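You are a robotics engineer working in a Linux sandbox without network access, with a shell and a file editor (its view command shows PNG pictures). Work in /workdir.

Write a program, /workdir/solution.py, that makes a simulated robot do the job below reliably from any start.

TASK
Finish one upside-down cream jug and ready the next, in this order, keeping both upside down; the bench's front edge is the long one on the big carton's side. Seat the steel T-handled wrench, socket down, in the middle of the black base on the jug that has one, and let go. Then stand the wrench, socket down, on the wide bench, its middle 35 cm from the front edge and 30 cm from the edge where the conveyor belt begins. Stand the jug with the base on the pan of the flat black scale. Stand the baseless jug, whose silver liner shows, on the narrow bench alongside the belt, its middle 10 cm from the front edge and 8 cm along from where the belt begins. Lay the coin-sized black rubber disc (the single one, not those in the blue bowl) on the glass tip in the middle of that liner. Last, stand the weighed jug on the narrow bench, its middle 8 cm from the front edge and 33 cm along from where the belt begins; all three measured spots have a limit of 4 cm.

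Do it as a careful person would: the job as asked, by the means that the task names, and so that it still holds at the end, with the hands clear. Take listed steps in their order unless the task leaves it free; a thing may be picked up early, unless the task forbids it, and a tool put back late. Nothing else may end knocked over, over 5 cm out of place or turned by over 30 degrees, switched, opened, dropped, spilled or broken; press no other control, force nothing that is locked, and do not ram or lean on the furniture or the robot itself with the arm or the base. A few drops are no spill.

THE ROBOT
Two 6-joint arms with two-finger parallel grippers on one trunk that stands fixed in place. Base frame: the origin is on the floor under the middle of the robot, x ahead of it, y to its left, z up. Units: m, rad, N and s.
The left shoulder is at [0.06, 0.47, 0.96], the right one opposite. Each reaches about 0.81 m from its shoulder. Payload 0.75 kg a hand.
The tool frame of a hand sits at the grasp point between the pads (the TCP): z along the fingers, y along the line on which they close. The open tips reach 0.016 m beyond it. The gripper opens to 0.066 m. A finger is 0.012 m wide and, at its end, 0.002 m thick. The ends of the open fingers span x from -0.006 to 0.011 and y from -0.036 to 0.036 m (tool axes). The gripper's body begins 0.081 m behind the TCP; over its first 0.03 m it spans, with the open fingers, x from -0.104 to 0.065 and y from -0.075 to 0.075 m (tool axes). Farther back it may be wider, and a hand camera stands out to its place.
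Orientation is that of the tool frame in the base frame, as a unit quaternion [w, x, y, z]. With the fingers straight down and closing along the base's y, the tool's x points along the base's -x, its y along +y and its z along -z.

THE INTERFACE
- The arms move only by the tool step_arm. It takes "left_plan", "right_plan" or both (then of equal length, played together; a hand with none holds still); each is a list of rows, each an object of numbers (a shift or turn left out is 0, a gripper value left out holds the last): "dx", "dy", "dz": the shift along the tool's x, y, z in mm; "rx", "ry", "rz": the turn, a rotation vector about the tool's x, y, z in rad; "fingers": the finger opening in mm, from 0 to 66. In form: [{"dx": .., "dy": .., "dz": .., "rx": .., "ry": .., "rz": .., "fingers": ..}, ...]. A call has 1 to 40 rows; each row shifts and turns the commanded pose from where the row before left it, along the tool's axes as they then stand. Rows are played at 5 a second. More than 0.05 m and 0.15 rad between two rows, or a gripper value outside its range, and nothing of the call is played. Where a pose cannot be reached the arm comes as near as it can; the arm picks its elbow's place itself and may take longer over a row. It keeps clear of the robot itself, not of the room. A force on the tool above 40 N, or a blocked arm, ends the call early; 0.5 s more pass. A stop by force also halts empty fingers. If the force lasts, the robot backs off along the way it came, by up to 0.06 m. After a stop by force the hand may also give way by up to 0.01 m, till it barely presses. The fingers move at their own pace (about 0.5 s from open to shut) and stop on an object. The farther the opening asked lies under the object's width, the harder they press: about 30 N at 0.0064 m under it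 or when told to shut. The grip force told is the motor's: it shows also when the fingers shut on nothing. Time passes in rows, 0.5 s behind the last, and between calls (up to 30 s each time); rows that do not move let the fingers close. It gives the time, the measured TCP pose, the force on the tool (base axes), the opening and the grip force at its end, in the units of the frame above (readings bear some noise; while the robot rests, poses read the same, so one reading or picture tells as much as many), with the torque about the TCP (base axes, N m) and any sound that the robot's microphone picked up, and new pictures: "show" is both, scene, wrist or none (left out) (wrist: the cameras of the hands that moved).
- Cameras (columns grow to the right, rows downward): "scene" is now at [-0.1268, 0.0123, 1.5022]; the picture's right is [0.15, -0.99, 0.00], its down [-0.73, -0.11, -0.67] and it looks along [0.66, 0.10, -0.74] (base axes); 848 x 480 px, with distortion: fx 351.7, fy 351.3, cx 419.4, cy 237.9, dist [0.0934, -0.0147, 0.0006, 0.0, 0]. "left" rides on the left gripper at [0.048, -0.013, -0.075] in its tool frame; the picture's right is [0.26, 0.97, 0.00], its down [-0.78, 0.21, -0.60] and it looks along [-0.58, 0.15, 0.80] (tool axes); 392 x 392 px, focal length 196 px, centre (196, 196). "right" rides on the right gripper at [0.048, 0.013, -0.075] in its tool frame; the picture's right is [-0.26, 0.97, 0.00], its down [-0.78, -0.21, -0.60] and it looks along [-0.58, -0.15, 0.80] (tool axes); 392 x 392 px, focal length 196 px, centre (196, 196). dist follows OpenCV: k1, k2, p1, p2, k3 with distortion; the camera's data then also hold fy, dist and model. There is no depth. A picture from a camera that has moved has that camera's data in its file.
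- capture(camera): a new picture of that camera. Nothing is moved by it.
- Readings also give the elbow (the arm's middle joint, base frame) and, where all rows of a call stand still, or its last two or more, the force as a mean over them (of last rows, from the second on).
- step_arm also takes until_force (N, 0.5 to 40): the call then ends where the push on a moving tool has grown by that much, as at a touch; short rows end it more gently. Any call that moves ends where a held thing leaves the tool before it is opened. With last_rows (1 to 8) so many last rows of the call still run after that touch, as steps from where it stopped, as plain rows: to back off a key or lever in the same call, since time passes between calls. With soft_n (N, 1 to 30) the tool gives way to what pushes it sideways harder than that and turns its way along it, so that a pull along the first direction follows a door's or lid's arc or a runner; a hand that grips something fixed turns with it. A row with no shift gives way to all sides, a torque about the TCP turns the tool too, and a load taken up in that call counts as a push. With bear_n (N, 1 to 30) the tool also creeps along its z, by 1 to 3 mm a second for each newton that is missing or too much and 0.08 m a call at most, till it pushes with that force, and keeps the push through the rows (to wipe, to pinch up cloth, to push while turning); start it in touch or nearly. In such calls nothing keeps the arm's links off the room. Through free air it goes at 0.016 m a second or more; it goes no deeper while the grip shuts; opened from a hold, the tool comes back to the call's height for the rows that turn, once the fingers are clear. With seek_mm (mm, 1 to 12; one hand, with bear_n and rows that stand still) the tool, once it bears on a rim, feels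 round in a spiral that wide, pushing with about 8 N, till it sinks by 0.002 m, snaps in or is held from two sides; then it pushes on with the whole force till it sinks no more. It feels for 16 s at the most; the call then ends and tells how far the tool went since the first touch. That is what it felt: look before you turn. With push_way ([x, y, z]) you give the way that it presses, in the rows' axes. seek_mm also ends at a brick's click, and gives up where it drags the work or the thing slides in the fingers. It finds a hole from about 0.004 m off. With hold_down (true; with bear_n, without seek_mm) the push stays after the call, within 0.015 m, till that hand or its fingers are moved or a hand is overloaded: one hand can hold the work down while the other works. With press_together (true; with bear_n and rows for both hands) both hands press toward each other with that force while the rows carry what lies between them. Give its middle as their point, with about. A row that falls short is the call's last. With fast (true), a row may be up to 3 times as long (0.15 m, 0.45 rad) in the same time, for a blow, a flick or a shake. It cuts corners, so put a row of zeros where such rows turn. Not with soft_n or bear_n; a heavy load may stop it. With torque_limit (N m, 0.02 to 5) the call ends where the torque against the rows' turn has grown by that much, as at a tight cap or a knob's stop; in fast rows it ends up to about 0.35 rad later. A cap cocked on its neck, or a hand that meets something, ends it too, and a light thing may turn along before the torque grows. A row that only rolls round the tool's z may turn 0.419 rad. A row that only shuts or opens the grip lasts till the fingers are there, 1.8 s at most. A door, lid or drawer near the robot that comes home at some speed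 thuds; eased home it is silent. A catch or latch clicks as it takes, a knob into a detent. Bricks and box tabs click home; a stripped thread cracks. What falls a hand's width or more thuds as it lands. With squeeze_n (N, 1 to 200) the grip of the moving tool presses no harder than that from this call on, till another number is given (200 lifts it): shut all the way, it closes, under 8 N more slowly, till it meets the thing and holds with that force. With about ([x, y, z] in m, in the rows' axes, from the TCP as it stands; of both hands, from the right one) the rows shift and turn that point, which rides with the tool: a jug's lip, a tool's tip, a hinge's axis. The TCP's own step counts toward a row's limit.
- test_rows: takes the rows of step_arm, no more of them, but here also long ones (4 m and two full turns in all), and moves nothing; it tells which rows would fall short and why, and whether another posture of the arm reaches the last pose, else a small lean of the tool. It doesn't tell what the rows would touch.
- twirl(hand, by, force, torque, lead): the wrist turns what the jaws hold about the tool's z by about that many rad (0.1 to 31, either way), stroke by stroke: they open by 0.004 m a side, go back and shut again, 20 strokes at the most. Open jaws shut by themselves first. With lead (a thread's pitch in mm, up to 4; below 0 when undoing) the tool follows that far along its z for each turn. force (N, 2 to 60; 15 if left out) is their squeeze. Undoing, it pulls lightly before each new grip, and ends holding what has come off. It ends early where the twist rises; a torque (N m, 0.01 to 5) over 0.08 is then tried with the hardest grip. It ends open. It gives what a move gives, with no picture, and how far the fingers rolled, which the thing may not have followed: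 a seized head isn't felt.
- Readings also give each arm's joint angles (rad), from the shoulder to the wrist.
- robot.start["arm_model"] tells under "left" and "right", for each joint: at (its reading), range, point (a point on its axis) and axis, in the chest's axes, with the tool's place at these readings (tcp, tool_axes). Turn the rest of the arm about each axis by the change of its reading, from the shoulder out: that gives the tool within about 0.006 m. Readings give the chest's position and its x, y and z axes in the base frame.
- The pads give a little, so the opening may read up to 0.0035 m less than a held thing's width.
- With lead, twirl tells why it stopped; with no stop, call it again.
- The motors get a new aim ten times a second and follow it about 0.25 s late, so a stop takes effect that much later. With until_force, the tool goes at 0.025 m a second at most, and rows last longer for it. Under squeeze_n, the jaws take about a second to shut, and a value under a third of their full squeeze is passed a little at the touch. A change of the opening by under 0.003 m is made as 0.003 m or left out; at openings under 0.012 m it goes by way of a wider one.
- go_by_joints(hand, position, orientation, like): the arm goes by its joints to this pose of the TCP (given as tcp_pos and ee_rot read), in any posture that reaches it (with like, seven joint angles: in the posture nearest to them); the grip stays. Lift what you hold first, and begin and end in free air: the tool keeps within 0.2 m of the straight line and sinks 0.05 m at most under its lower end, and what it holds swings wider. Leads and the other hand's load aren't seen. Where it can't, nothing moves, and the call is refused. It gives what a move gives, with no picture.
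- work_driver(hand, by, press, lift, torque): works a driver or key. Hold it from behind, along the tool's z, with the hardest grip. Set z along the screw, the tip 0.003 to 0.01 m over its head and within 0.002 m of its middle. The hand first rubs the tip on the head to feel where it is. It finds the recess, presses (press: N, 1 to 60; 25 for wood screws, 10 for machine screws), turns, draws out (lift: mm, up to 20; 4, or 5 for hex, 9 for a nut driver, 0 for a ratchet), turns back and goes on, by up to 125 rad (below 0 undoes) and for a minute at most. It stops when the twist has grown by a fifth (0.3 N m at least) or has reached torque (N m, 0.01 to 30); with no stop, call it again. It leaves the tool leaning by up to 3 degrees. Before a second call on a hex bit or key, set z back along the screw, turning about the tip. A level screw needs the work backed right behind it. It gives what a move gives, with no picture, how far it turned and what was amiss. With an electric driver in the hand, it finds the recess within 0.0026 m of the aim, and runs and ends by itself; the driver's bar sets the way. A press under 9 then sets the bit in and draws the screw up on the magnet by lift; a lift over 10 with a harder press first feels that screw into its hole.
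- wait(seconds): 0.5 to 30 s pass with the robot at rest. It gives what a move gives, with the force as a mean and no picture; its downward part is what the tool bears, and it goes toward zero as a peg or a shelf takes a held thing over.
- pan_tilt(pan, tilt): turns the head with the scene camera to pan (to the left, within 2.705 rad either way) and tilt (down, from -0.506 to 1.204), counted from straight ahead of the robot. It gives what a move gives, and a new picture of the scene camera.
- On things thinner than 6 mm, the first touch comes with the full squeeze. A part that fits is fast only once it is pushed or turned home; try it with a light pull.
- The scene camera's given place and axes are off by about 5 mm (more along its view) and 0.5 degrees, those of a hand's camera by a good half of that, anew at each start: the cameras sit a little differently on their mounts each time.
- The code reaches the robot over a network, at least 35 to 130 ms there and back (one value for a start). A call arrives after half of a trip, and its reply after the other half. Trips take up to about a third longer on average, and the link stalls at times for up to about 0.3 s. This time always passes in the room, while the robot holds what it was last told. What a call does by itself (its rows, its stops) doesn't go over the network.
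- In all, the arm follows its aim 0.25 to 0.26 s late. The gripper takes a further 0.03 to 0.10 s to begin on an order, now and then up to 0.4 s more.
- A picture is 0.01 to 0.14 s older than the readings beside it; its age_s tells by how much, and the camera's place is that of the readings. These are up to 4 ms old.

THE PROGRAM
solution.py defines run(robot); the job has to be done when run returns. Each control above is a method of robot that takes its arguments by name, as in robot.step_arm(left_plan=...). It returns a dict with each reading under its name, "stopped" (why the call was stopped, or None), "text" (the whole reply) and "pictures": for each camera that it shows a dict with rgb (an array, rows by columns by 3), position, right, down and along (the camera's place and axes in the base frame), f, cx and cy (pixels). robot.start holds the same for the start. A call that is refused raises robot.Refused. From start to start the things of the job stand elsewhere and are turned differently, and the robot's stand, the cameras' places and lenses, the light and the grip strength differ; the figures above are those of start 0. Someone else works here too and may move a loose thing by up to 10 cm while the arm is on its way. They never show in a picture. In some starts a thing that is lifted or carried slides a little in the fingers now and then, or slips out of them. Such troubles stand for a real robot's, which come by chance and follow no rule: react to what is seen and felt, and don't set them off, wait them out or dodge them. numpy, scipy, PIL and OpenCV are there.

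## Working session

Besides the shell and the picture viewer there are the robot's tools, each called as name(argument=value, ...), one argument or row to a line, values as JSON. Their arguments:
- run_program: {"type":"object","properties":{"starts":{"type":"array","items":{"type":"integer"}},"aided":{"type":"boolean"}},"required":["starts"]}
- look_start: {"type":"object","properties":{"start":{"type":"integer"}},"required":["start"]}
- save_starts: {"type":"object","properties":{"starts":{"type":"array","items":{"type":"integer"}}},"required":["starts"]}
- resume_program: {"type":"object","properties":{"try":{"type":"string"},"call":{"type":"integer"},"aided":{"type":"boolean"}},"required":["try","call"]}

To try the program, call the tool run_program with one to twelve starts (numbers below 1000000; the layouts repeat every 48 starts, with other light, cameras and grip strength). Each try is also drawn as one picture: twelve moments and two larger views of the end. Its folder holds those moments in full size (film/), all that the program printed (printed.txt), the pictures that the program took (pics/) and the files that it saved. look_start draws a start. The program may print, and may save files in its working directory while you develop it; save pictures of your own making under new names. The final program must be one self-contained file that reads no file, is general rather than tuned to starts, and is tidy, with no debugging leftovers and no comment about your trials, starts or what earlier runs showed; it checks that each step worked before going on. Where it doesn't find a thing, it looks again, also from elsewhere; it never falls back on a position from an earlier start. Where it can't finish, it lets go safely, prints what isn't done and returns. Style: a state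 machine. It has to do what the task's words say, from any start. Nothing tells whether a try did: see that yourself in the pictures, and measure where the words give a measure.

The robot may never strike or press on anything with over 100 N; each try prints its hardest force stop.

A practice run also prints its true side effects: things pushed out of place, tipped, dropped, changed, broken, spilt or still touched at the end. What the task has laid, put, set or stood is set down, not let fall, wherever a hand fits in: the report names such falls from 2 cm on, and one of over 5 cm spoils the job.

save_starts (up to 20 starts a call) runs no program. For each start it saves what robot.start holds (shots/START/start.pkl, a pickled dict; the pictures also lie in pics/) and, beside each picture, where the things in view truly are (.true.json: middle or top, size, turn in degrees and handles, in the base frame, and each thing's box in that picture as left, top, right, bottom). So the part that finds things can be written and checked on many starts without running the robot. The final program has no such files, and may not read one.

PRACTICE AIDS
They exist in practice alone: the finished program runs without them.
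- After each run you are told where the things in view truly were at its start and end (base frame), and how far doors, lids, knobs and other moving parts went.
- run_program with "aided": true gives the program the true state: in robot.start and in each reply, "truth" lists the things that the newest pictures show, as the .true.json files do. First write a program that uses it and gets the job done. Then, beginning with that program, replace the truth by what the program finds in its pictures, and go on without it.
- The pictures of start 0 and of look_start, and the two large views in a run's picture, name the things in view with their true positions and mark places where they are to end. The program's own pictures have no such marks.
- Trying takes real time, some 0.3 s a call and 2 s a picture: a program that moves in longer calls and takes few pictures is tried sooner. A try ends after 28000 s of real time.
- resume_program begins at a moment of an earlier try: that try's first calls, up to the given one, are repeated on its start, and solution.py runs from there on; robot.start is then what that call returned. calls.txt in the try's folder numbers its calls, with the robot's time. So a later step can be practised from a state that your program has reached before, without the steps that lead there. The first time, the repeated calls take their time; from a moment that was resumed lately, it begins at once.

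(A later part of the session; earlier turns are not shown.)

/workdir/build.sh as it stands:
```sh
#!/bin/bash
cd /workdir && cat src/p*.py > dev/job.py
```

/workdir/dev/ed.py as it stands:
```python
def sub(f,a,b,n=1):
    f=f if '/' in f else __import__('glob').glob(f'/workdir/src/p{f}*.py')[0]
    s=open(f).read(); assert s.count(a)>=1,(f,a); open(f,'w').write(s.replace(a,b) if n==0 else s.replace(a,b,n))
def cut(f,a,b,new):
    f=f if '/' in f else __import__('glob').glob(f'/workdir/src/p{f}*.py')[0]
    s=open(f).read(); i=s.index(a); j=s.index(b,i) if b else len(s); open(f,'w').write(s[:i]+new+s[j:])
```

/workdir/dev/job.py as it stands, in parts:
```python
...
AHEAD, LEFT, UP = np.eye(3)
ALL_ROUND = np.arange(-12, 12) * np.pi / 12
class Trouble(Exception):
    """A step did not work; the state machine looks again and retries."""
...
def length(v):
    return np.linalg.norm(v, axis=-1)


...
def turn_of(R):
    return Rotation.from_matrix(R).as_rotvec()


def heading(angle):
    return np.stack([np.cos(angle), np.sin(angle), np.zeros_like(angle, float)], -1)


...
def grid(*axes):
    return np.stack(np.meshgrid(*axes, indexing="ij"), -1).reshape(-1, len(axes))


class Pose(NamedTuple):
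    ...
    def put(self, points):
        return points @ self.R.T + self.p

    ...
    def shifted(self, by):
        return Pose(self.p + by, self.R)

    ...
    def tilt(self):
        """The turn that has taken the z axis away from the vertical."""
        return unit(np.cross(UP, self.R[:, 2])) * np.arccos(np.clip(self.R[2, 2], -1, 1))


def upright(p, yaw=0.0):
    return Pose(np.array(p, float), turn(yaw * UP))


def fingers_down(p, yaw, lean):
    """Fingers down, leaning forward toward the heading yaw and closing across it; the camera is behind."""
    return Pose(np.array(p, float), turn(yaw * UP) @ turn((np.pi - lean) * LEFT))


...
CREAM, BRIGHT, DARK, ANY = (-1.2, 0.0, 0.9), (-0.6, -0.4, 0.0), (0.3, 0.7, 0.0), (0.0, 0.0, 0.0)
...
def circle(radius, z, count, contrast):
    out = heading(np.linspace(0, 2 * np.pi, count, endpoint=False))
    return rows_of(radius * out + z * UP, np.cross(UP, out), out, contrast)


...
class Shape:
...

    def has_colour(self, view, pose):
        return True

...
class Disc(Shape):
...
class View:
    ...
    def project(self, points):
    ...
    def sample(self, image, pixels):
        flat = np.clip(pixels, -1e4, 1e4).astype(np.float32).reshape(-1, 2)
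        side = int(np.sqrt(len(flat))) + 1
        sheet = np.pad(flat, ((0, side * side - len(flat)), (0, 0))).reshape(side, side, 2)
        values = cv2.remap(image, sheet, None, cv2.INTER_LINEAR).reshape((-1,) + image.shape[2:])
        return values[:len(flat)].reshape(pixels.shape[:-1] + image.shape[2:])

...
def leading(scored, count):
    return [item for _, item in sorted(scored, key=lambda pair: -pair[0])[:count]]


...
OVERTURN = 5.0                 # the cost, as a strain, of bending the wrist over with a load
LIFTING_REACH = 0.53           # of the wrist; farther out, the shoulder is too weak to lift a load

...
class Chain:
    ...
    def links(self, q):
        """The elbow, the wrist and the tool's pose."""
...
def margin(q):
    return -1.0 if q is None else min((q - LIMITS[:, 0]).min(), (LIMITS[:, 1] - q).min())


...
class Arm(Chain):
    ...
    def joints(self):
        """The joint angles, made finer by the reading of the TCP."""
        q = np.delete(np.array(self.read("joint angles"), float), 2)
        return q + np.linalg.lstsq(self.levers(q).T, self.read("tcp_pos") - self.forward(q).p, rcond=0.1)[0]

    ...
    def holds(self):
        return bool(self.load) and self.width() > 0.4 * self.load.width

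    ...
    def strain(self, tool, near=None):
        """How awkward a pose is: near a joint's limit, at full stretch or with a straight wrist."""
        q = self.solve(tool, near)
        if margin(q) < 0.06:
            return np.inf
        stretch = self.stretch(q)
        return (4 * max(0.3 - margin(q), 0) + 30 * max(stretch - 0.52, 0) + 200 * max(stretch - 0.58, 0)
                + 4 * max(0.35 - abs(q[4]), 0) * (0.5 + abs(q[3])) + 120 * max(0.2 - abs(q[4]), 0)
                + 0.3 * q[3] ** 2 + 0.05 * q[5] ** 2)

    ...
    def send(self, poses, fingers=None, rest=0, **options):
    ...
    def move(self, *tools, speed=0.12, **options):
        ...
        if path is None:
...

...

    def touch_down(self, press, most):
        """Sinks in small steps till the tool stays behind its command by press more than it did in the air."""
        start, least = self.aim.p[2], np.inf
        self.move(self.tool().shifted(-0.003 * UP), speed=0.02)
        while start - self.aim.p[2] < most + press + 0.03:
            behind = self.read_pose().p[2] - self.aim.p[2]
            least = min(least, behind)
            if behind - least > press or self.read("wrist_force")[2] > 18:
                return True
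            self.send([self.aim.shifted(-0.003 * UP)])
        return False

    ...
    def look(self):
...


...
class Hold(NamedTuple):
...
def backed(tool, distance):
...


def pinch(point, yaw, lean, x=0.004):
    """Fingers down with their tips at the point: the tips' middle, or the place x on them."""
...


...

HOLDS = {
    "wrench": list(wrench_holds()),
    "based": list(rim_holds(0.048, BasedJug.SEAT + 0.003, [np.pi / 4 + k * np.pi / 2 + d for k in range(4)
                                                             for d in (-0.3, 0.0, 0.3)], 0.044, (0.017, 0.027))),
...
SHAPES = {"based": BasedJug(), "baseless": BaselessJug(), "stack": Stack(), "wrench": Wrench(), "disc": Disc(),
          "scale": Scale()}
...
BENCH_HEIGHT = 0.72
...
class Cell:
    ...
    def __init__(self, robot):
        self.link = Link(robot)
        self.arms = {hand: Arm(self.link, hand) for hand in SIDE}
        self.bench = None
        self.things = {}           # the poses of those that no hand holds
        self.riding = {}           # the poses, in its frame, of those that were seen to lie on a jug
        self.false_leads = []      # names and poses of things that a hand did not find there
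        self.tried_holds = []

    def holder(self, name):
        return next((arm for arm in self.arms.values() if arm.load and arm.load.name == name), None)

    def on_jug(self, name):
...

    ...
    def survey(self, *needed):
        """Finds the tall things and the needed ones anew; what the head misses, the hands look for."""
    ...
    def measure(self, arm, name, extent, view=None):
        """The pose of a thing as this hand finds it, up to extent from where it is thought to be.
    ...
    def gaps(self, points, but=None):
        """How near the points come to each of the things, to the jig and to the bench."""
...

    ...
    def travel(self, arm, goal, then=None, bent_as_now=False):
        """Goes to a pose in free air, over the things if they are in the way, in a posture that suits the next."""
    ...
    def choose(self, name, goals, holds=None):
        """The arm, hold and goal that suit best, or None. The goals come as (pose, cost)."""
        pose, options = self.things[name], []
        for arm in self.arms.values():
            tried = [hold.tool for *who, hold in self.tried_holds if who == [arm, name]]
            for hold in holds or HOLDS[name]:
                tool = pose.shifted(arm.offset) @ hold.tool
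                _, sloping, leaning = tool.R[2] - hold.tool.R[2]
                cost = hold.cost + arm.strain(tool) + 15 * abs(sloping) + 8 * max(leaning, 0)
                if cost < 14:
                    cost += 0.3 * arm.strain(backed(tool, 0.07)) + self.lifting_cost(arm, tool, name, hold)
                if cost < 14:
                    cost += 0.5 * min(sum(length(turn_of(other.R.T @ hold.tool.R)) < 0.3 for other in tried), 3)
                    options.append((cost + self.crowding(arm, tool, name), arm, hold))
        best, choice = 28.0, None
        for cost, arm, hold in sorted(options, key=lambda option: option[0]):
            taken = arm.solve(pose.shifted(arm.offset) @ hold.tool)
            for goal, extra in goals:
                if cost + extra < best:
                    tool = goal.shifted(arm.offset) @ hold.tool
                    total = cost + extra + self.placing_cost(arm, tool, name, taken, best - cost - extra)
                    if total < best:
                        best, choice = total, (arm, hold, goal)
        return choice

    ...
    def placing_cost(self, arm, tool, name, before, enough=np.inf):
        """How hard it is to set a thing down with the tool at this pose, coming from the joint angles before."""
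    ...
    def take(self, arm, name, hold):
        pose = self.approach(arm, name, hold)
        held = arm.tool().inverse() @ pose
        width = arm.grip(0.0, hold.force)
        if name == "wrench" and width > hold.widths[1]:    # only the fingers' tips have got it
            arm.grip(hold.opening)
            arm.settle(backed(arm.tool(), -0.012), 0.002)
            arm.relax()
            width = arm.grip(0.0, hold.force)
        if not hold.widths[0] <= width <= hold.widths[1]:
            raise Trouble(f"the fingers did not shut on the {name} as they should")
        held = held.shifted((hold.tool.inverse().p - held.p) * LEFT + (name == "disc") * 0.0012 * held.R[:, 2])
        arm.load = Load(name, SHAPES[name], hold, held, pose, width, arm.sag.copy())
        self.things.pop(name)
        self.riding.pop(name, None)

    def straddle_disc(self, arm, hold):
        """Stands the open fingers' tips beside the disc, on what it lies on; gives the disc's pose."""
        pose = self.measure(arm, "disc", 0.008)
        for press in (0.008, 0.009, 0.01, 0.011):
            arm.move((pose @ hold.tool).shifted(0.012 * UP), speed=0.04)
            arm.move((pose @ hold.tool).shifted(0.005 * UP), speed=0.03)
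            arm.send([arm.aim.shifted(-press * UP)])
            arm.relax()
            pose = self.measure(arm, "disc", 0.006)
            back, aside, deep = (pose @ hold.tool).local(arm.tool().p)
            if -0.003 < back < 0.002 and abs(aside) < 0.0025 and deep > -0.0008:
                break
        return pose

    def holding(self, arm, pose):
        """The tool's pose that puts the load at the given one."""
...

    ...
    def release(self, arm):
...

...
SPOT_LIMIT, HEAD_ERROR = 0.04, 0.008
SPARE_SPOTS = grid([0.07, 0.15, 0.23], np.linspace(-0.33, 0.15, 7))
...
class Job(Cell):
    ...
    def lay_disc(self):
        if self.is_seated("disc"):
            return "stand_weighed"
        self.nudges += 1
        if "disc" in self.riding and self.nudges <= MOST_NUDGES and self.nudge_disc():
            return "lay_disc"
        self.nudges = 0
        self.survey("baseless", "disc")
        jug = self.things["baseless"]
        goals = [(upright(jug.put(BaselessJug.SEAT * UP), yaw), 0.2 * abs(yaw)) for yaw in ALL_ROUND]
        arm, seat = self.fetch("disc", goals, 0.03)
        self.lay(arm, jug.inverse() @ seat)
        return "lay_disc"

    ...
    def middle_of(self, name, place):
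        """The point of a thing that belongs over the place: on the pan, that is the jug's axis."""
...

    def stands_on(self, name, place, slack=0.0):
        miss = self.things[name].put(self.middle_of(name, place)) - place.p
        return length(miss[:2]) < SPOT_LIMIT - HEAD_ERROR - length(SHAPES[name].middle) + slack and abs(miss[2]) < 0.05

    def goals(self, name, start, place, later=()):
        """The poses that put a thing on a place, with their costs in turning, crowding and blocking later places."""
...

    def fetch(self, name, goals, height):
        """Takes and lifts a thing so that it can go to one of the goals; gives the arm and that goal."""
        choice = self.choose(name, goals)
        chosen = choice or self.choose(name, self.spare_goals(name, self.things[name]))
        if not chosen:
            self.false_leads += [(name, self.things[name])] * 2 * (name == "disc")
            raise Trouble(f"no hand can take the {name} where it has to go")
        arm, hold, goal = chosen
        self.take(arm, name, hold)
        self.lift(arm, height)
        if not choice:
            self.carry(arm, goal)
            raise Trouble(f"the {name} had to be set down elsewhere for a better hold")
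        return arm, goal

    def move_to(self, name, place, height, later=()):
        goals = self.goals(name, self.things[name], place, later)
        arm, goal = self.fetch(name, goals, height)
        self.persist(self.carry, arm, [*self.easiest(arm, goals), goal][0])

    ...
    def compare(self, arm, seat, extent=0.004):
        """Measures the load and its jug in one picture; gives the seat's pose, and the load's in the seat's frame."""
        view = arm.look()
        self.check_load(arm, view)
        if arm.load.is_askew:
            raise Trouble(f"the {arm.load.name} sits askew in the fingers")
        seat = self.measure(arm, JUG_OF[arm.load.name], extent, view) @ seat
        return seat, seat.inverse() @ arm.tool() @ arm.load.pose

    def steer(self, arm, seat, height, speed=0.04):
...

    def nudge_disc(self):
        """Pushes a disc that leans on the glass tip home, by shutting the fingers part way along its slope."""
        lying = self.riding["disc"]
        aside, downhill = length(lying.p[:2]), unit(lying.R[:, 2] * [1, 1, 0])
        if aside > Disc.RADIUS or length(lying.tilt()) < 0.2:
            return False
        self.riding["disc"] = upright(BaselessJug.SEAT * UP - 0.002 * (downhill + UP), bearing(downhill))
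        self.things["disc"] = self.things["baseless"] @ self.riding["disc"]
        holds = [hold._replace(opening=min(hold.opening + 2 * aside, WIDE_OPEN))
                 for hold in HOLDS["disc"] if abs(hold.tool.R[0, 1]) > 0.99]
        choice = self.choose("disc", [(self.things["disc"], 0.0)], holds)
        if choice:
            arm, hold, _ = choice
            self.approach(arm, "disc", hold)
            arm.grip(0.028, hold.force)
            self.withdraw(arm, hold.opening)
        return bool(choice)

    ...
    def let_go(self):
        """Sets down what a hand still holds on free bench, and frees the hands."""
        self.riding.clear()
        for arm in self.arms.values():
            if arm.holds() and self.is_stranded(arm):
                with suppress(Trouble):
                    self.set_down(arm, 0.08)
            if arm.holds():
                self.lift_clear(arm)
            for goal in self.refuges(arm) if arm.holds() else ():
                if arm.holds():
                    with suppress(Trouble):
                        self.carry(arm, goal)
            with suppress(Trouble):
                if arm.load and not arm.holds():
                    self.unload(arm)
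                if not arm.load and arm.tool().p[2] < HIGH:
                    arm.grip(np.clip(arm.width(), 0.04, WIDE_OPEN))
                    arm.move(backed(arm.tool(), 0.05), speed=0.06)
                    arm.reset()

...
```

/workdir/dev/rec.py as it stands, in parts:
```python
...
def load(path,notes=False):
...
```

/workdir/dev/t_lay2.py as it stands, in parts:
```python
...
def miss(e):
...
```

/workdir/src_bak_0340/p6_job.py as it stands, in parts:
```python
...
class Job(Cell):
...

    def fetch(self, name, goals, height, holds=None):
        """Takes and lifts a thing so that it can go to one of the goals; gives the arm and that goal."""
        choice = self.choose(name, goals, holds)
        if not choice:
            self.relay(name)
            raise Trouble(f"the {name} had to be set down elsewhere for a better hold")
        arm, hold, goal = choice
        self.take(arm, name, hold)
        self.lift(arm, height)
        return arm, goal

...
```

```bash
cd /workdir && PYTHONPATH=dev python3 - <<'E'
from ed import *
sub('3','''LIFTING_REACH = 0.53 ''','''TRUNK = 0.16                   # the wrist keeps this far from the robot's middle
LIFTING_REACH = 0.53 ''')
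sub('3','''        if margin(q) < 0.06:
            return np.inf
        stretch''','''        if margin(q) < 0.06 or length(self.links(q)[1][:2]) < TRUNK:
            return np.inf
        stretch''')
sub('3','''    def touch_down(self, press, most):
        """Sinks in small steps till the tool stays behind its command by press more than it did in the air."""
        start, least = self.aim.p[2], np.inf
        self.move(self.tool().shifted(-0.003 * UP), speed=0.02)
''','''    def touch_down(self, press, most, drift=0.0):
        """Sinks in small steps till the tool stays behind its command by press more than it did in the air."""
        start, least, step = self.aim.p[2], np.inf, drift - 0.003 * UP
        self.move(self.tool().shifted(step), speed=0.02)
''')
sub('3','self.send([self.aim.shifted(-0.003 * UP)])','self.send([self.aim.shifted(step)])')
sub('1','''    def has_colour(self, view, pose):
        """Black and not green''','''    def shows_hole(self, view, pose):
        """Lying on its knob, it has a hole in the middle that is far darker than all round it."""
        middles = grid(*[np.linspace(-0.003, 0.003, 7)] * 2, [0.0])
        own, around = (view.sample(view.image, view.project(pose.put(points))).mean(-1)
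                       for points in (middles, middles[:, None] + circle(0.0055, 0.0, 12, ANY)[:, :3]))
        return bool((around.min(1) - own).max() > 0.75)

    def has_colour(self, view, pose):
        """Black and not green''')
sub('4','''

HOLDS = {''','''

def steep_holds():
    """On the disc that lies on its knob, leaning so far that the hand can turn it on edge."""
    for yaw, lean in grid(ALL_ROUND, [0.65, 0.75, 0.85]):
        yield Hold(backed(pinch(np.zeros(3), yaw, lean, 0.006), -0.002), 0.042, (0.019, 0.031), 8 * (0.85 - lean), 4.0)


HOLDS = {''')
sub('5','''        self.tried_holds = []
''','''        self.tried_holds = []
        self.fallen = set()        # things that have slipped from a hand and not been set down since
        self.is_flipped = False    # whether the disc lies on its knob
''')
sub('5','''                    cost += 0.5 * min(sum(length(turn_of(other.R.T @ hold.tool.R)) < 0.3 for other in tried), 3)
''','''                    cost += 0.5 * min(sum(length(turn_of(other.R.T @ hold.tool.R)) < 0.3 for other in tried), 4) ** 2
''')
sub('5','''        pose = self.measure(arm, "disc", 0.008)
''','''        view = arm.look()
        pose = self.measure(arm, "disc", 0.008, view)
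        view.pose = arm.tool() @ arm.mount
        if SHAPES["disc"].shows_hole(view, pose) != self.is_flipped:
            self.is_flipped = not self.is_flipped
            raise Trouble("the disc lies the other way up")
''')
sub('6','''        miss = self.things[name].put(self.middle_of(name, place)) - place.p
        return length(miss[:2]) < SPOT_LIMIT - HEAD_ERROR - length(SHAPES[name].middle) + slack and abs(miss[2]) < 0.05
''','''        miss = self.things[name].put(self.middle_of(name, place)) - place.p
        limit = SPOT_LIMIT - HEAD_ERROR - length(SHAPES[name].middle) + slack
        return name not in self.fallen and length(miss[:2]) < limit and abs(miss[2]) < 0.05
''')
sub('6','''        goals = self.goals(name, self.things[name], place, later)
        arm, goal''','''        self.fallen.discard(name)
        goals = self.goals(name, self.things[name], place, later)
        arm, goal''')
sub('6','''                if arm.load and not arm.holds():
''','''                if arm.load and not arm.holds():
                    self.fallen.add(arm.load.name)
''')
sub('5','''        self.riding.pop(name, None)

    def straddle''','''        self.riding.pop(name, None)
        self.fallen.discard(name)

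    def straddle''')
sub('6','''    def fetch(self, name, goals, height):''','''    def fetch(self, name, goals, height, holds=None):''')
sub('6','''        choice = self.choose(name, goals)
        chosen''','''        choice = self.choose(name, goals, holds)
        chosen''')
sub('6','''        self.survey("baseless", "disc")
''','''        self.survey("baseless", "disc")
        if self.is_flipped:
            self.turn_over()
            return "lay_disc"
''')
sub('6','''        if aside > Disc.RADIUS or length(lying.tilt()) < 0.2:''','''        if self.is_flipped or aside > Disc.RADIUS or length(lying.tilt()) < 0.2:''')
sub('6','''    def nudge_disc(self):''','''    def turn_over(self):
        """Turns the disc on edge and drags it over free bench, so that it keels over with its knob up."""
        if not self.on_jug("disc"):
            self.things["disc"] = upright((*self.things["disc"].p[:2], BENCH_HEIGHT + Disc.HEIGHT - Disc.EDGE))
        arm, _ = self.fetch("disc", [(self.things["disc"], 0.0)], 0.04, list(steep_holds()))
        now, options = arm.joints(), []
        for place, yaw in product(SPARE_SPOTS, ALL_ROUND):
            middle, way = self.bench.put(np.r_[place, 0.017]), 0.035 * heading(yaw)
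            line = middle + np.outer([-1, 0, 1], way - 0.007 * UP)
            if self.gaps(line)[:-1].min() > 0.04:
                R = fingers_down(middle, yaw, -0.7).R @ arm.load.pose.R
                tools = [self.holding(arm, Pose(p + arm.offset, R)) for p in line[::2]]
                cost = sum(self.placing_cost(arm, tool, "disc", now) for tool in tools)
                options += [(-cost - 5 * length(tools[0].p - arm.tool().p), (tools[0], way))] * bool(cost < np.inf)
        if not options:
            raise Trouble("there is no room to turn the disc over")
        tool, way = leading(options, 1)[0]
        self.travel(arm, tool.shifted(0.02 * UP), then=tool)
        arm.move(tool, speed=0.04)
        self.is_flipped = False
        arm.touch_down(0.005, 0.0, way / 3)
        self.release(arm)

    def nudge_disc(self):''')
E
./build.sh; awk 'length>120' dev/job.py; grep -n "def restore" -A22 dev/rec.py; sed -n 1,40p dev/replay.py
```

```text
45:def restore(J,m):
46-    S=pickle.load(open('/workdir/dev/state.pkl','rb'))
47-    def back(x): return getattr(m,x[0])(*[back(v) for v in x[1]]) if isinstance(x,tuple) and isinstance(x[0],str) else x
48-    for h,d in S['arms'].items():
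49-        for n,v in d.items(): setattr(J.arms[h],n,back(v))
50-    J.things={n:back(p) for n,p in S['things'].items()}; J.bench=back(S['bench'])
import sys,glob,os,importlib.util; sys.path.insert(0,'/workdir/dev')
import rec, numpy as np
np.set_printoptions(linewidth=200,suppress=True,precision=3)
class End(BaseException): pass
class Fake:
    class Refused(Exception): pass
    def __init__(s,L,stop): s.L=L; s.n=0; s.start=L[0][2]; s.stop=stop
    def __getattr__(s,name):
        def call(**kw):
            if s.n>=min(s.stop,len(s.L)-1): raise End
            if name=='go_by_joints' and (s.L[s.n+1][0]!=name or np.abs(np.subtract(kw['position'],s.L[s.n+1][1]['position'])).max()>1e-6): raise s.Refused('replayed')
            s.n+=1; assert s.L[s.n][0]==name,(s.n,name,s.L[s.n][0]); return s.L[s.n][2]
        return call
def path(run): return run if run.startswith('runs') else sorted(glob.glob('/workdir/runs/'+run+('' if 'start' in run else '*')))[0]
def module(run,own=True):
    f=path(run)+'/job.py' if own else '/workdir/dev/job.py'
    sp=importlib.util.spec_from_file_location('jobm',f); m=importlib.util.module_from_spec(sp); sp.loader.exec_module(m); return m
def replay(run,stop,m=None,hook=None):
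    m=m or module(run); L=rec.load(path(run)); F=Fake(L,stop); J=m.Job(F)
    if hook: hook(m,J,F)
    try: J.run()
    except End: pass
    return m,J,F
```

```bash
cd /workdir && ls && wc -l src/*.py && cat build.sh && cat dev/stub.py && cat src/p6*.py
```

```text
build.sh
dev
pics
py
runs
shots
solution.py
solution_run050.py
src
src_bak_0340
src_bak_0430
src_bak_0600
src_bak_0730
src_bak_0840
src_bak_1100
src_bak_1330
src_bak_1420
src_bak_1430
src_bak_1550
src_bak_1720
src_bak_1750
start0
tab.py
view
   106 src/p0_head.py
   453 src/p1_shapes.py
   243 src/p2_vision.py
   417 src/p3_arm.py
    74 src/p4_holds.py
   483 src/p5_cell.py
   407 src/p6_job.py
  2183 total
#!/bin/bash
cd /workdir && cat src/p*.py > dev/job.py
import sys, os, time, traceback
sys.path.insert(0,'/workdir/dev')
import importlib, job, rec, draw
import numpy as np, cv2
from job import *
def instrument(R):
    np.set_printoptions(linewidth=200,suppress=True,precision=1)
    os.makedirs('ov',exist_ok=True)
    NAMES={'BasedJug':'based vacuum jug','BaselessJug':'baseless vacuum jug','WrenchedJug':'based vacuum jug','Wrench':'socket wrench','Disc':'rubber tip guard'}
    depth=[0]; cnt=[0]; STATE=[""]
    def log(tag,view,shape,seen,near):
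        n=type(shape).__name__; hand=view.rgb.shape[1]<500
        print(f'  #{R.n} {tag} {"H" if hand else "S"} {n}', 'NONE near' if not seen else f'{seen.share:.2f}/{seen.count}',(seen.pose if seen else near).p*1000,'' if not seen else f'yaw {np.degrees(seen.pose.yaw()):.1f} tilt {np.degrees(seen.pose.tilt()[:2])} d {(seen.pose.put(shape.top*UP)-near.put(shape.top*UP))*1000}')
        if hand and n!='Fingers':
            R.note('see',n=R.n,how=tag,shape=n,cam=tuple(view.pose),free=np.packbits(view.free),near=tuple(near),seen=seen and (tuple(seen.pose),seen.share,seen.count),state=STATE[0])
        if n!='Bench' or not seen:
            cnt[0]+=1; cv2.imwrite(f'ov/{R.n:03d}_{cnt[0]:03d}_{n}.jpg',draw.overlay(view,[(shape,seen.pose if seen else near)],2))
    f0,fit0=job.find,job.fit
    def find(view,shape,near,*a,**k):
        depth[0]+=1; s=f0(view,shape,near,*a,**k); depth[0]-=1; log('find',view,shape,s,near); return s
    def fit(view,shape,pose,*a,**k):
        s=fit0(view,shape,pose,*a,**k)
        if not depth[0] and len(k.get('reaches',()))!=8: log('fit',view,shape,s,pose)
        return s
    fh0=job.find_held
    def find_held(view,shape,tool,last):
        depth[0]+=1; s=fh0(view,shape,tool,last); depth[0]-=1; log('held',view,shape,s,last); return s
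    fr0=job.find_resting
    def find_resting(view,shape,seat):
        depth[0]+=1; s=fr0(view,shape,seat); depth[0]-=1; log('rest',view,shape,s,seat); return s
    job.find,job.fit,job.find_held,job.find_resting=find,fit,find_held,find_resting
    def axis(t): return upright(t['centre'],np.radians(t['yaw'])).put(np.array([-.025,0,-.121]))
    def true_miss(name,under):
        try:
            a=rec.thing(R.truth,NAMES[type(SHAPES[name]).__name__]); b=rec.thing(R.truth,NAMES[type(SHAPES[under]).__name__])
            d=np.array(a['centre'])-axis(b); d[2]=a['centre'][2]-a['size'][2]/2-b['foot_top_z'][0]-SHAPES[under].SEAT
            return f"true {d*1000} t{a['tilt']} dyaw {wrap(a['yaw']-b['yaw']-45,90)}"
        except Exception as e: return 'true ?'

    def truth(only=None):
        out=[]
        for t in R.truth or []:
            if t['name'] in (NAMES.values() if only is None else [NAMES[type(SHAPES[only]).__name__]]) and 'centre' in t and t['centre'][0]<.8: out.append(f"{t['name'][:8]} {np.array(t['centre'])*1000} y{t['yaw']:.0f} t{t['tilt']} z{t['foot_top_z'][0]}")
        return '; '.join(out)
    def trace(cls,name,show=None):
        f=getattr(cls,name)
        def g(self,*a,**k):
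            t=time.process_time(); n=R.n
            if show is None: STATE[0]=name; print(f'#{R.n} {name} t={R.last.get("clock")}',truth() if name in Job.STEPS else '')
            r=f(self,*a,**k)
            if show: print(f'  #{n}-{R.n} {name}',show(self,a,r),f'cpu {time.process_time()-t:.1f}')
            return r
        setattr(cls,name,g)
    for s in list(Job.STEPS)+['let_go']: trace(Job,s)
    def choice(s,a,r):
        if not r: return None
        arm,h,g=r; T=s.things[a[0]]@h.tool
        return f'{arm.hand} z {T.R[:,2].round(2).tolist()} p {T.p*1000} q {np.degrees(arm.solve(T))} dyaw {np.degrees(wrap(g.yaw()-s.things[a[0]].yaw())):.0f} q {np.degrees(arm.solve(g@h.tool))}'
    trace(Cell,'choose',choice)
    trace(Job,'compare',lambda s,a,r:f'est {r[0].R@r[1].p*1000} {np.degrees(turn_of(r[1].R))} '+true_miss(a[0].load.name,JUG_OF[a[0].load.name]))
    trace(Job,'is_seated',lambda s,a,r:f'{r} '+true_miss(a[0],JUG_OF[a[0]]))
    trace(Arm,'inch',lambda s,a,r:f'{a[0]*1000} lead {(s.friction(s.joints())[0]-s.lag())*1000}')
    trace(Cell,'straddle_disc',lambda s,a,r:f'{(r@a[1].tool).local(a[0].tool().p)*1000}')
    ff0=job.find_fingers
    def find_fingers(p,*a):
        depth[0]+=1; s=ff0(p,*a); depth[0]-=1; print(f'  #{R.n} fingers {len(p)} {s.share:.2f} {s.pose.p*1000}'); return s
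    job.find_fingers=find_fingers
    call0=Arm.call
    def call(s,n,**k):
        try: return call0(s,n,**k)
        except Trouble as t: print(f'  #{R.n} STOP stretch {s.stretch(s.joints()):.3f}',str(t)[:150]); raise
    Arm.call=call
    trace(Cell,'take',lambda s,a,r:f'w {a[0].width()*1000:.1f} off {a[0].offset*1000} skew {np.degrees(turn_of(a[0].skew))} held-nominal {(a[2].tool@a[0].load.pose).put(a[2].tool.p)*1000-a[2].tool.p*1000}')
    trace(Cell,'check_load',lambda s,a,r:f'w {a[0].width()*1000:.1f} '+truth(a[0].load.name))
    trace(Arm,'touch_down',lambda s,a,r:f'{r} lag {(s.read_pose().p-s.aim.p)*1000} F {s.read("wrist_force")}')
    trace(Arm,'by_joints',lambda s,a,r:f'{np.degrees(a[0])} {np.degrees(s.joints())} t {R.last["clock"]}')
    trace(Cell,'calibrate',lambda s,a,r:a[0].mount.p*1000)
def run(robot):
    sys.stdout=open('out.txt','w',buffering=1)
    import shutil; shutil.copy('/workdir/dev/job.py','job.py')
    R=rec.Rec(robot); instrument(R)
    try: job.run(R)
    except Exception: traceback.print_exc(file=sys.stdout)
    print('calls',R.n,'clock',R.last.get('clock'))
    sys.stdout=sys.__stdout__
    print(''.join(l for l in open('out.txt') if l[0] not in ' #')[-700:])


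# ---------------------------------------------------------------- the job

SPOTS = {"wrench": (0.35, 0.30), "baseless": (0.10, -0.08), "based": (0.08, -0.33)}
SPOT_LIMIT, HEAD_ERROR = 0.04, 0.008
SPARE_SPOTS = grid([0.07, 0.15, 0.23], np.linspace(-0.33, 0.15, 7))
SEAT_LIMITS = {"wrench": (0.004, 0.003, 0.09), "disc": (0.003, 0.0025, 0.15)}    # aside, too high, leaning
MOST_TRIES, MOST_NUDGES = 14, 3


class Job(Cell):
    """Each state looks whether its step is done. If so it names the next state, else it acts and looks again."""

    STEPS = {
        "prepare": "getting ready",
        "seat_wrench": "seating the wrench in the base",
        "stand_wrench": "standing the wrench on the wide bench",
        "weigh_jug": "standing the jug with the base on the scale",
        "stand_baseless": "standing the baseless jug on the narrow bench",
        "lay_disc": "laying the disc on the glass tip",
        "stand_weighed": "standing the weighed jug on the narrow bench",
        "look_over": "making sure that all still stands",
    }

    def __init__(self, robot):
        super().__init__(robot)
        self.weighed, self.nudges = False, 0
        self.slants = cycle([0.0, 0.7, -0.7])    # so that looks at the same thing differ

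    def run(self):
        state, tries = "prepare", dict.fromkeys(self.STEPS, 0)
        while state in self.STEPS and tries[state] < MOST_TRIES:
            tries[state] += 1
            try:
                if any(arm.load for arm in self.arms.values()):
                    raise Trouble("a hand is not free")
                state = getattr(self, state)()
                if not tries.get(state):
                    self.tried_holds.clear()
            except Trouble as trouble:
                print(f"Trouble while {self.STEPS[state]}: {trouble}.")
                tries[state] += 2 * isinstance(trouble, Lost)
                self.let_go()
        if state == "done":
            print("The job is done.")
        else:
            self.give_up()
            print("Not done: " + "; ".join(list(self.STEPS.values())[list(self.STEPS).index(state):]) + ".")

    # ---- the states

    def prepare(self):
        for arm in self.arms.values():
            if not arm.mount:
                arm.reset()
                self.calibrate(arm)
                self.park(but=self.arms["right"] if arm.hand == "left" else None)
        return "seat_wrench"

    def seat_wrench(self):
        if self.is_seated("wrench"):
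            return "stand_wrench"
        self.survey("based", "wrench")
        jug, wrench = self.things["based"], self.things["wrench"]
        seats = [jug @ upright(BasedJug.SEAT * UP, np.pi / 4 + k * np.pi / 2) for k in range(4)]
        goals = [(seat, 0.3 * abs(wrap(seat.yaw() - wrench.yaw())) + self.onward_strain(seat)) for seat in seats]
        arm, seat = self.fetch("wrench", goals, 0.03)
        self.persist(self.insert, arm, jug.inverse() @ seat)
        return "seat_wrench"

    def stand_wrench(self):
        if self.on_jug("wrench") and "wrench" not in self.riding:
            self.inspect("wrench", afresh=True)
        self.survey("wrench")
        if self.stands_on("wrench", self.spot_of("wrench")):
            return "weigh_jug"
        self.move_to("wrench", self.spot_of("wrench"), 0.028)
        return "stand_wrench"

    def weigh_jug(self):
        if not self.weighed:
            self.survey("based", "scale")
            self.weighed = self.stands_on("based", self.pan())
        if self.weighed:
            return "stand_baseless"
        self.move_to("based", self.pan(), 0.04, [self.spot_of("baseless").p])
        return "weigh_jug"

    def stand_baseless(self):
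        self.survey("baseless")
        if self.stands_on("baseless", self.spot_of("baseless")):
            return "lay_disc"
        later = self.spot_of("based").p
        self.move_to("baseless", self.spot_of("baseless"), 0.022, [later, later + 0.07 * LEFT])
        return "stand_baseless"

    def lay_disc(self):
        if self.is_seated("disc"):
            return "stand_weighed"
        self.nudges += 1
        if "disc" in self.riding and self.nudges <= MOST_NUDGES and self.nudge_disc():
            return "lay_disc"
        self.nudges = 0
        self.survey("baseless", "disc")
        if self.is_flipped:
            self.turn_over()
            return "lay_disc"
        jug = self.things["baseless"]
        goals = [(upright(jug.put(BaselessJug.SEAT * UP), yaw), 0.2 * abs(yaw)) for yaw in ALL_ROUND]
        arm, seat = self.fetch("disc", goals, 0.03)
        self.lay(arm, jug.inverse() @ seat)
        return "lay_disc"

    def stand_weighed(self):
        self.survey("based")
        if self.stands_on("based", self.spot_of("based")):
            return "look_over"
        self.move_to("based", self.spot_of("based"), 0.02)
        return "stand_weighed"

    def look_over(self):
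        self.survey(*SPOTS)
        for name, state in zip(SPOTS, ("stand_wrench", "stand_baseless", "stand_weighed")):
            if not self.stands_on(name, self.spot_of(name), slack=HEAD_ERROR):
                return state
        return "done"

    # ---- where things belong

    def spot_of(self, name):
        return self.bench @ upright((*SPOTS[name], 0.0))

    def middle_of(self, name, place):
        """The point of a thing that belongs over the place: on the pan, that is the jug's axis."""
        return SHAPES[name].middle if place.p[2] < BENCH_HEIGHT + 0.005 else np.zeros(3)

    def stands_on(self, name, place, slack=0.0):
        miss = self.things[name].put(self.middle_of(name, place)) - place.p
        limit = SPOT_LIMIT - HEAD_ERROR - length(SHAPES[name].middle) + slack
        return name not in self.fallen and length(miss[:2]) < limit and abs(miss[2]) < 0.05

    def goals(self, name, start, place, later=()):
        """The poses that put a thing on a place, with their costs in turning, crowding and blocking later places."""
        shape, goals = SHAPES[name], []
        is_jug = isinstance(shape, Jug)
        for by in np.linspace(-1.8, 1.8, 19) if is_jug else ALL_ROUND:
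            goal = upright(place.p, start.yaw() + by) @ upright(-self.middle_of(name, place))
            way = [upright(start.p + (goal.p - start.p) * s, start.yaw() + by * s) for s in (0.25, 0.5, 0.75)] * is_jug
            room = min(self.clearance(pose.put(shape.skin()) + 0.045 * UP, name) for pose in [*way, goal])
            blocking = sum(max(0.13 - length((goal.put(0.13 * AHEAD) - point)[:2]), 0) for point in later)
            if room > 0.002:
                goals.append((goal, (0.6 if is_jug else 0.1) * abs(by) + 150 * max(0.025 - room, 0) + 20 * blocking))
        return goals

    def spare_goals(self, name, start):
        """The poses on free bench at which a thing may be left for a while, with their costs."""
        goals = []
        for inward, along in SPARE_SPOTS:
            place = self.bench @ upright((inward, along, 0.0))
            room = self.clearance(place.p + np.outer([0.2], UP), name)
            free = self.clearance(place.put(SHAPES[name].skin()) + 0.005 * UP, name) > 0.012
            if free and ("scale" in self.things or inward < 0.1) and length(place.p - start.p) > 0.05:
                goals += [(goal, cost + 60 * max(0.12 - room, 0) + 4 * abs(along))
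                          for goal, cost in self.goals(name, start, place)]
        return goals

    def onward_strain(self, seat):
        """How hard it would be for the left hand to take the wrench from this seat."""
        return min(6.0, *(self.arms["left"].strain(seat @ hold.tool) + hold.cost for hold in HOLDS["wrench"]))

    # ---- moving them

    def fetch(self, name, goals, height, holds=None):
        """Takes and lifts a thing so that it can go to one of the goals; gives the arm and that goal."""
        choice = self.choose(name, goals, holds)
        chosen = choice or self.choose(name, self.spare_goals(name, self.things[name]))
        if not chosen:
            self.false_leads += [(name, self.things[name])] * 2 * (name == "disc")
            raise Trouble(f"no hand can take the {name} where it has to go")
        arm, hold, goal = chosen
        self.take(arm, name, hold)
        self.lift(arm, height)
        if not choice:
            self.carry(arm, goal)
            raise Trouble(f"the {name} had to be set down elsewhere for a better hold")
        return arm, goal

    def move_to(self, name, place, height, later=()):
        self.fallen.discard(name)
        goals = self.goals(name, self.things[name], place, later)
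        arm, goal = self.fetch(name, goals, height)
        self.persist(self.carry, arm, [*self.easiest(arm, goals), goal][0])

    def easiest(self, arm, goals):
        """The goals at which this hand can best leave its load, as that now sits in the fingers."""
        name, now = arm.load.name, arm.joints()
        costs = [(cost + self.placing_cost(arm, self.holding(arm, goal.shifted(arm.offset)), name, now), goal)
                 for goal, cost in goals]
        return leading([(-cost, goal) for cost, goal in costs if cost < np.inf], 3)

    def persist(self, action, arm, target):
        """Tries an action with a load again while that is still held, after a new look at the things."""
        for _ in range(2):
            try:
                return action(arm, target)
            except Trouble as trouble:
                if not arm.holds():
                    raise
                print(f"Trouble with the {arm.load.name}: {trouble}.")
                self.lift_clear(arm)
                if action != self.carry:
                    self.survey(JUG_OF[arm.load.name])
        return action(arm, target)

    def compare(self, arm, seat, extent=0.004):
        """Measures the load and its jug in one picture; gives the seat's pose, and the load's in the seat's frame."""
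        view = arm.look()
        self.check_load(arm, view)
        if arm.load.is_askew:
            raise Trouble(f"the {arm.load.name} sits askew in the fingers")
        seat = self.measure(arm, JUG_OF[arm.load.name], extent, view) @ seat
        return seat, seat.inverse() @ arm.tool() @ arm.load.pose

    def steer(self, arm, seat, height, speed=0.04):
        """Moves the load to a height over its seat, which is given in the jug's frame."""
        jug = self.things[JUG_OF[arm.load.name]].shifted(arm.offset)
        arm.move(self.holding(arm, jug @ seat @ upright(height * UP)), speed=speed)

    def hover(self, arm, seat, lip):
        """Steers the load by the camera till it hangs true over its seat's lip; gives the way on to the seat."""
        self.steer(arm, seat, lip + 0.007)
        for _ in range(10):
            place, miss = self.compare(arm, seat)
            way = place.R @ -miss.p
            if length(way[:2]) > 0.005 or not 0.002 < miss.p[2] - lip < 0.014 or length(turn_of(miss.R)) > 0.035:
                self.steer(arm, seat, lip + 0.007)
            elif length(way[:2]) > 0.001:
                arm.inch(way * [1, 1, 0])
            else:
                return way
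        raise Trouble(f"the {arm.load.name} does not come to rest over its seat")

    def offer(self, arm, seat, lip):
        """Lowers the load into its seat till it is held up; gives the height that it then has over the seat."""
        way = self.hover(arm, seat, lip)
        bottom = arm.tool().p[2] + way[2]
        arm.inch(way + 0.002 * UP, lip - 0.001)
        return arm.tool().p[2] - bottom

    def insert(self, arm, seat):
        """Steers the held wrench into the base, each attempt a little beside the last, and lets it go."""
        over = self.holding(arm, self.things["based"].shifted(arm.offset) @ seat @ upright(0.045 * UP))
        self.travel(arm, over.shifted(over.R @ [-0.012, 0.05 * SIDE[arm.hand], 0.0]), then=over)
        self.compare(arm, seat, 0.04)
        self.steer(arm, seat, 0.03, speed=0.06)
        self.compare(arm, seat, 0.012)
        for attempt in range(5):
            self.offer(arm, seat @ upright(0.0007 * np.sqrt(attempt) * heading(2.4 * attempt)), BasedJug.LIP)
            miss = self.compare(arm, seat)[1]
            if miss.p[2] + Wrench.OUTER * length(miss.tilt()) < BasedJug.LIP - 0.003:
                arm.touch_down(0.004, 0.012)
                return self.release(arm)
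            arm.rise(0.01)
        raise Trouble("the wrench does not go into the base")

    def lay(self, arm, seat):
        """Steers the held disc onto the glass tip, which looks a little nearer than it is, and lets it go."""
        jug = self.things["baseless"].shifted(arm.offset)
        tool = self.holding(arm, jug @ seat)
        seat = seat.shifted(-0.0006 * unit(jug.R.T @ tool.R[:, 0] * [1, 1, 0]))
        self.travel(arm, tool.shifted(0.06 * UP), then=tool)
        self.compare(arm, seat, 0.04)
        self.steer(arm, seat, 0.04, speed=0.06)
        self.compare(arm, seat, 0.012)
        self.steer(arm, seat, 0.025)
        for _ in range(3):
            if self.offer(arm, seat, BaselessJug.LIP) < BaselessJug.LIP + 0.001:
                return self.release(arm)
        raise Trouble("the disc does not come down on the tip")

    def turn_over(self):
        """Turns the disc on edge and drags it over free bench, so that it keels over with its knob up."""
        if not self.on_jug("disc"):
            self.things["disc"] = upright((*self.things["disc"].p[:2], BENCH_HEIGHT + Disc.HEIGHT - Disc.EDGE))
        arm, _ = self.fetch("disc", [(self.things["disc"], 0.0)], 0.04, list(steep_holds()))
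        now, options = arm.joints(), []
        for place, yaw in product(SPARE_SPOTS, ALL_ROUND):
            middle, way = self.bench.put(np.r_[place, 0.017]), 0.035 * heading(yaw)
            line = middle + np.outer([-1, 0, 1], way - 0.007 * UP)
            if self.gaps(line)[:-1].min() > 0.04:
                R = fingers_down(middle, yaw, -0.7).R @ arm.load.pose.R
                tools = [self.holding(arm, Pose(p + arm.offset, R)) for p in line[::2]]
                cost = sum(self.placing_cost(arm, tool, "disc", now) for tool in tools)
                options += [(-cost - 5 * length(tools[0].p - arm.tool().p), (tools[0], way))] * bool(cost < np.inf)
        if not options:
            raise Trouble("there is no room to turn the disc over")
        tool, way = leading(options, 1)[0]
        self.travel(arm, tool.shifted(0.02 * UP), then=tool)
        arm.move(tool, speed=0.04)
        self.is_flipped = False
        arm.touch_down(0.005, 0.0, way / 3)
        self.release(arm)

    def nudge_disc(self):
        """Pushes a disc that leans on the glass tip home, by shutting the fingers part way along its slope."""
        lying = self.riding["disc"]
        aside, downhill = length(lying.p[:2]), unit(lying.R[:, 2] * [1, 1, 0])
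        if self.is_flipped or aside > Disc.RADIUS or length(lying.tilt()) < 0.2:
            return False
        self.riding["disc"] = upright(BaselessJug.SEAT * UP - 0.002 * (downhill + UP), bearing(downhill))
        self.things["disc"] = self.things["baseless"] @ self.riding["disc"]
        holds = [hold._replace(opening=min(hold.opening + 2 * aside, WIDE_OPEN))
                 for hold in HOLDS["disc"] if abs(hold.tool.R[0, 1]) > 0.99]
        choice = self.choose("disc", [(self.things["disc"], 0.0)], holds)
        if choice:
            arm, hold, _ = choice
            self.approach(arm, "disc", hold)
            arm.grip(0.028, hold.force)
            self.withdraw(arm, hold.opening)
        return bool(choice)

    def inspect(self, name, afresh):
        """Looks how a thing lies on its jug, from where the hand is or afresh; gives its pose in the seat's frame."""
        under, height = JUG_OF[name], SHAPES[JUG_OF[name]].SEAT * UP
        self.riding.pop(name, None)
        if afresh:
            self.survey(under)
        point = self.things[under].put(height)
        arm = min(self.arms.values(), key=lambda arm: length((arm.shoulder if afresh else arm.tool().p) - point))
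        if afresh:
            above = fingers_down(point, bearing(point - arm.shoulder) + next(self.slants), 0.2)
            self.travel(arm, self.vantage(arm, above, point + arm.offset, 0.18 if name == "disc" else 0.21))
        with suppress(Trouble):
            view = arm.look()
            jug = self.measure(arm, under, 0.04 if afresh else 0.012, view)
            seat = upright(jug.put(height), self.things[name].yaw())
            seen = find_resting(view, SHAPES[name], seat)
            if seen.share > 0.6 and seen.count > 35:
                self.riding[name], self.things[name] = jug.inverse() @ seen.pose, seen.pose.shifted(-arm.offset)
                return seat.inverse() @ seen.pose
        return None

    def is_seated(self, name):
        """Whether a thing lies in its seat; where the first look leaves doubt, a second one decides."""
        for afresh in (False, True):
            miss = self.on_jug(name) and self.inspect(name, afresh)
            if miss:
                worst = np.max(np.array([length(miss.p[:2]), miss.p[2], length(miss.tilt())]) / SEAT_LIMITS[name])
                if worst < 1:
                    self.riding[name] = upright(self.riding[name].p - miss.p[2] * UP, self.riding[name].yaw())
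                if not 1 <= worst < 2:
                    return worst < 1
        return False

    def let_go(self):
        """Sets down what a hand still holds on free bench, and frees the hands."""
        self.riding.clear()
        for arm in self.arms.values():
            if arm.holds() and self.is_stranded(arm):
                with suppress(Trouble):
                    self.set_down(arm, 0.08)
            if arm.holds():
                self.lift_clear(arm)
            for goal in self.refuges(arm) if arm.holds() else ():
                if arm.holds():
                    with suppress(Trouble):
                        self.carry(arm, goal)
            with suppress(Trouble):
                if arm.load and not arm.holds():
                    self.fallen.add(arm.load.name)
                    self.unload(arm)
                if not arm.load and arm.tool().p[2] < HIGH:
                    arm.grip(np.clip(arm.width(), 0.04, WIDE_OPEN))
                    arm.move(backed(arm.tool(), 0.05), speed=0.06)
                    arm.reset()

    def is_stranded(self, arm):
        """Whether the load hangs low over free bench, too far out to be carried off."""
        pose = (arm.tool() @ arm.load.pose).shifted(-arm.offset)
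        below = upright((*pose.p[:2], BENCH_HEIGHT), pose.yaw())
        return (arm.is_overdrawn(arm.joints()) and pose.p[2] < BENCH_HEIGHT + 0.08
                and self.clearance(below.put(arm.load.shape.skin())) > 0.005)

    def refuges(self, arm):
        """The best poses at which this hand can leave its load."""
        name, origin = arm.load.name, arm.load.origin.shifted(-arm.offset)
        now = (arm.tool() @ arm.load.pose).shifted(-arm.offset)
        goals = self.spare_goals(name, now)
        if name == "wrench":
            goals += self.goals(name, now, self.spot_of(name))
        if origin.p[2] < BENCH_HEIGHT + 0.05:
            goals.append((upright(origin.p, origin.yaw()), -5.0))
        return self.easiest(arm, goals)

    def give_up(self):
        """Lowers what could not be put aside where it is, and takes the hands away."""
        for arm in self.arms.values():
            if arm.holds():
                with suppress(Trouble):
                    self.set_down(arm, 0.4)
        with suppress(Trouble):
            self.park()


def run(robot):
    Job(robot).run()
```

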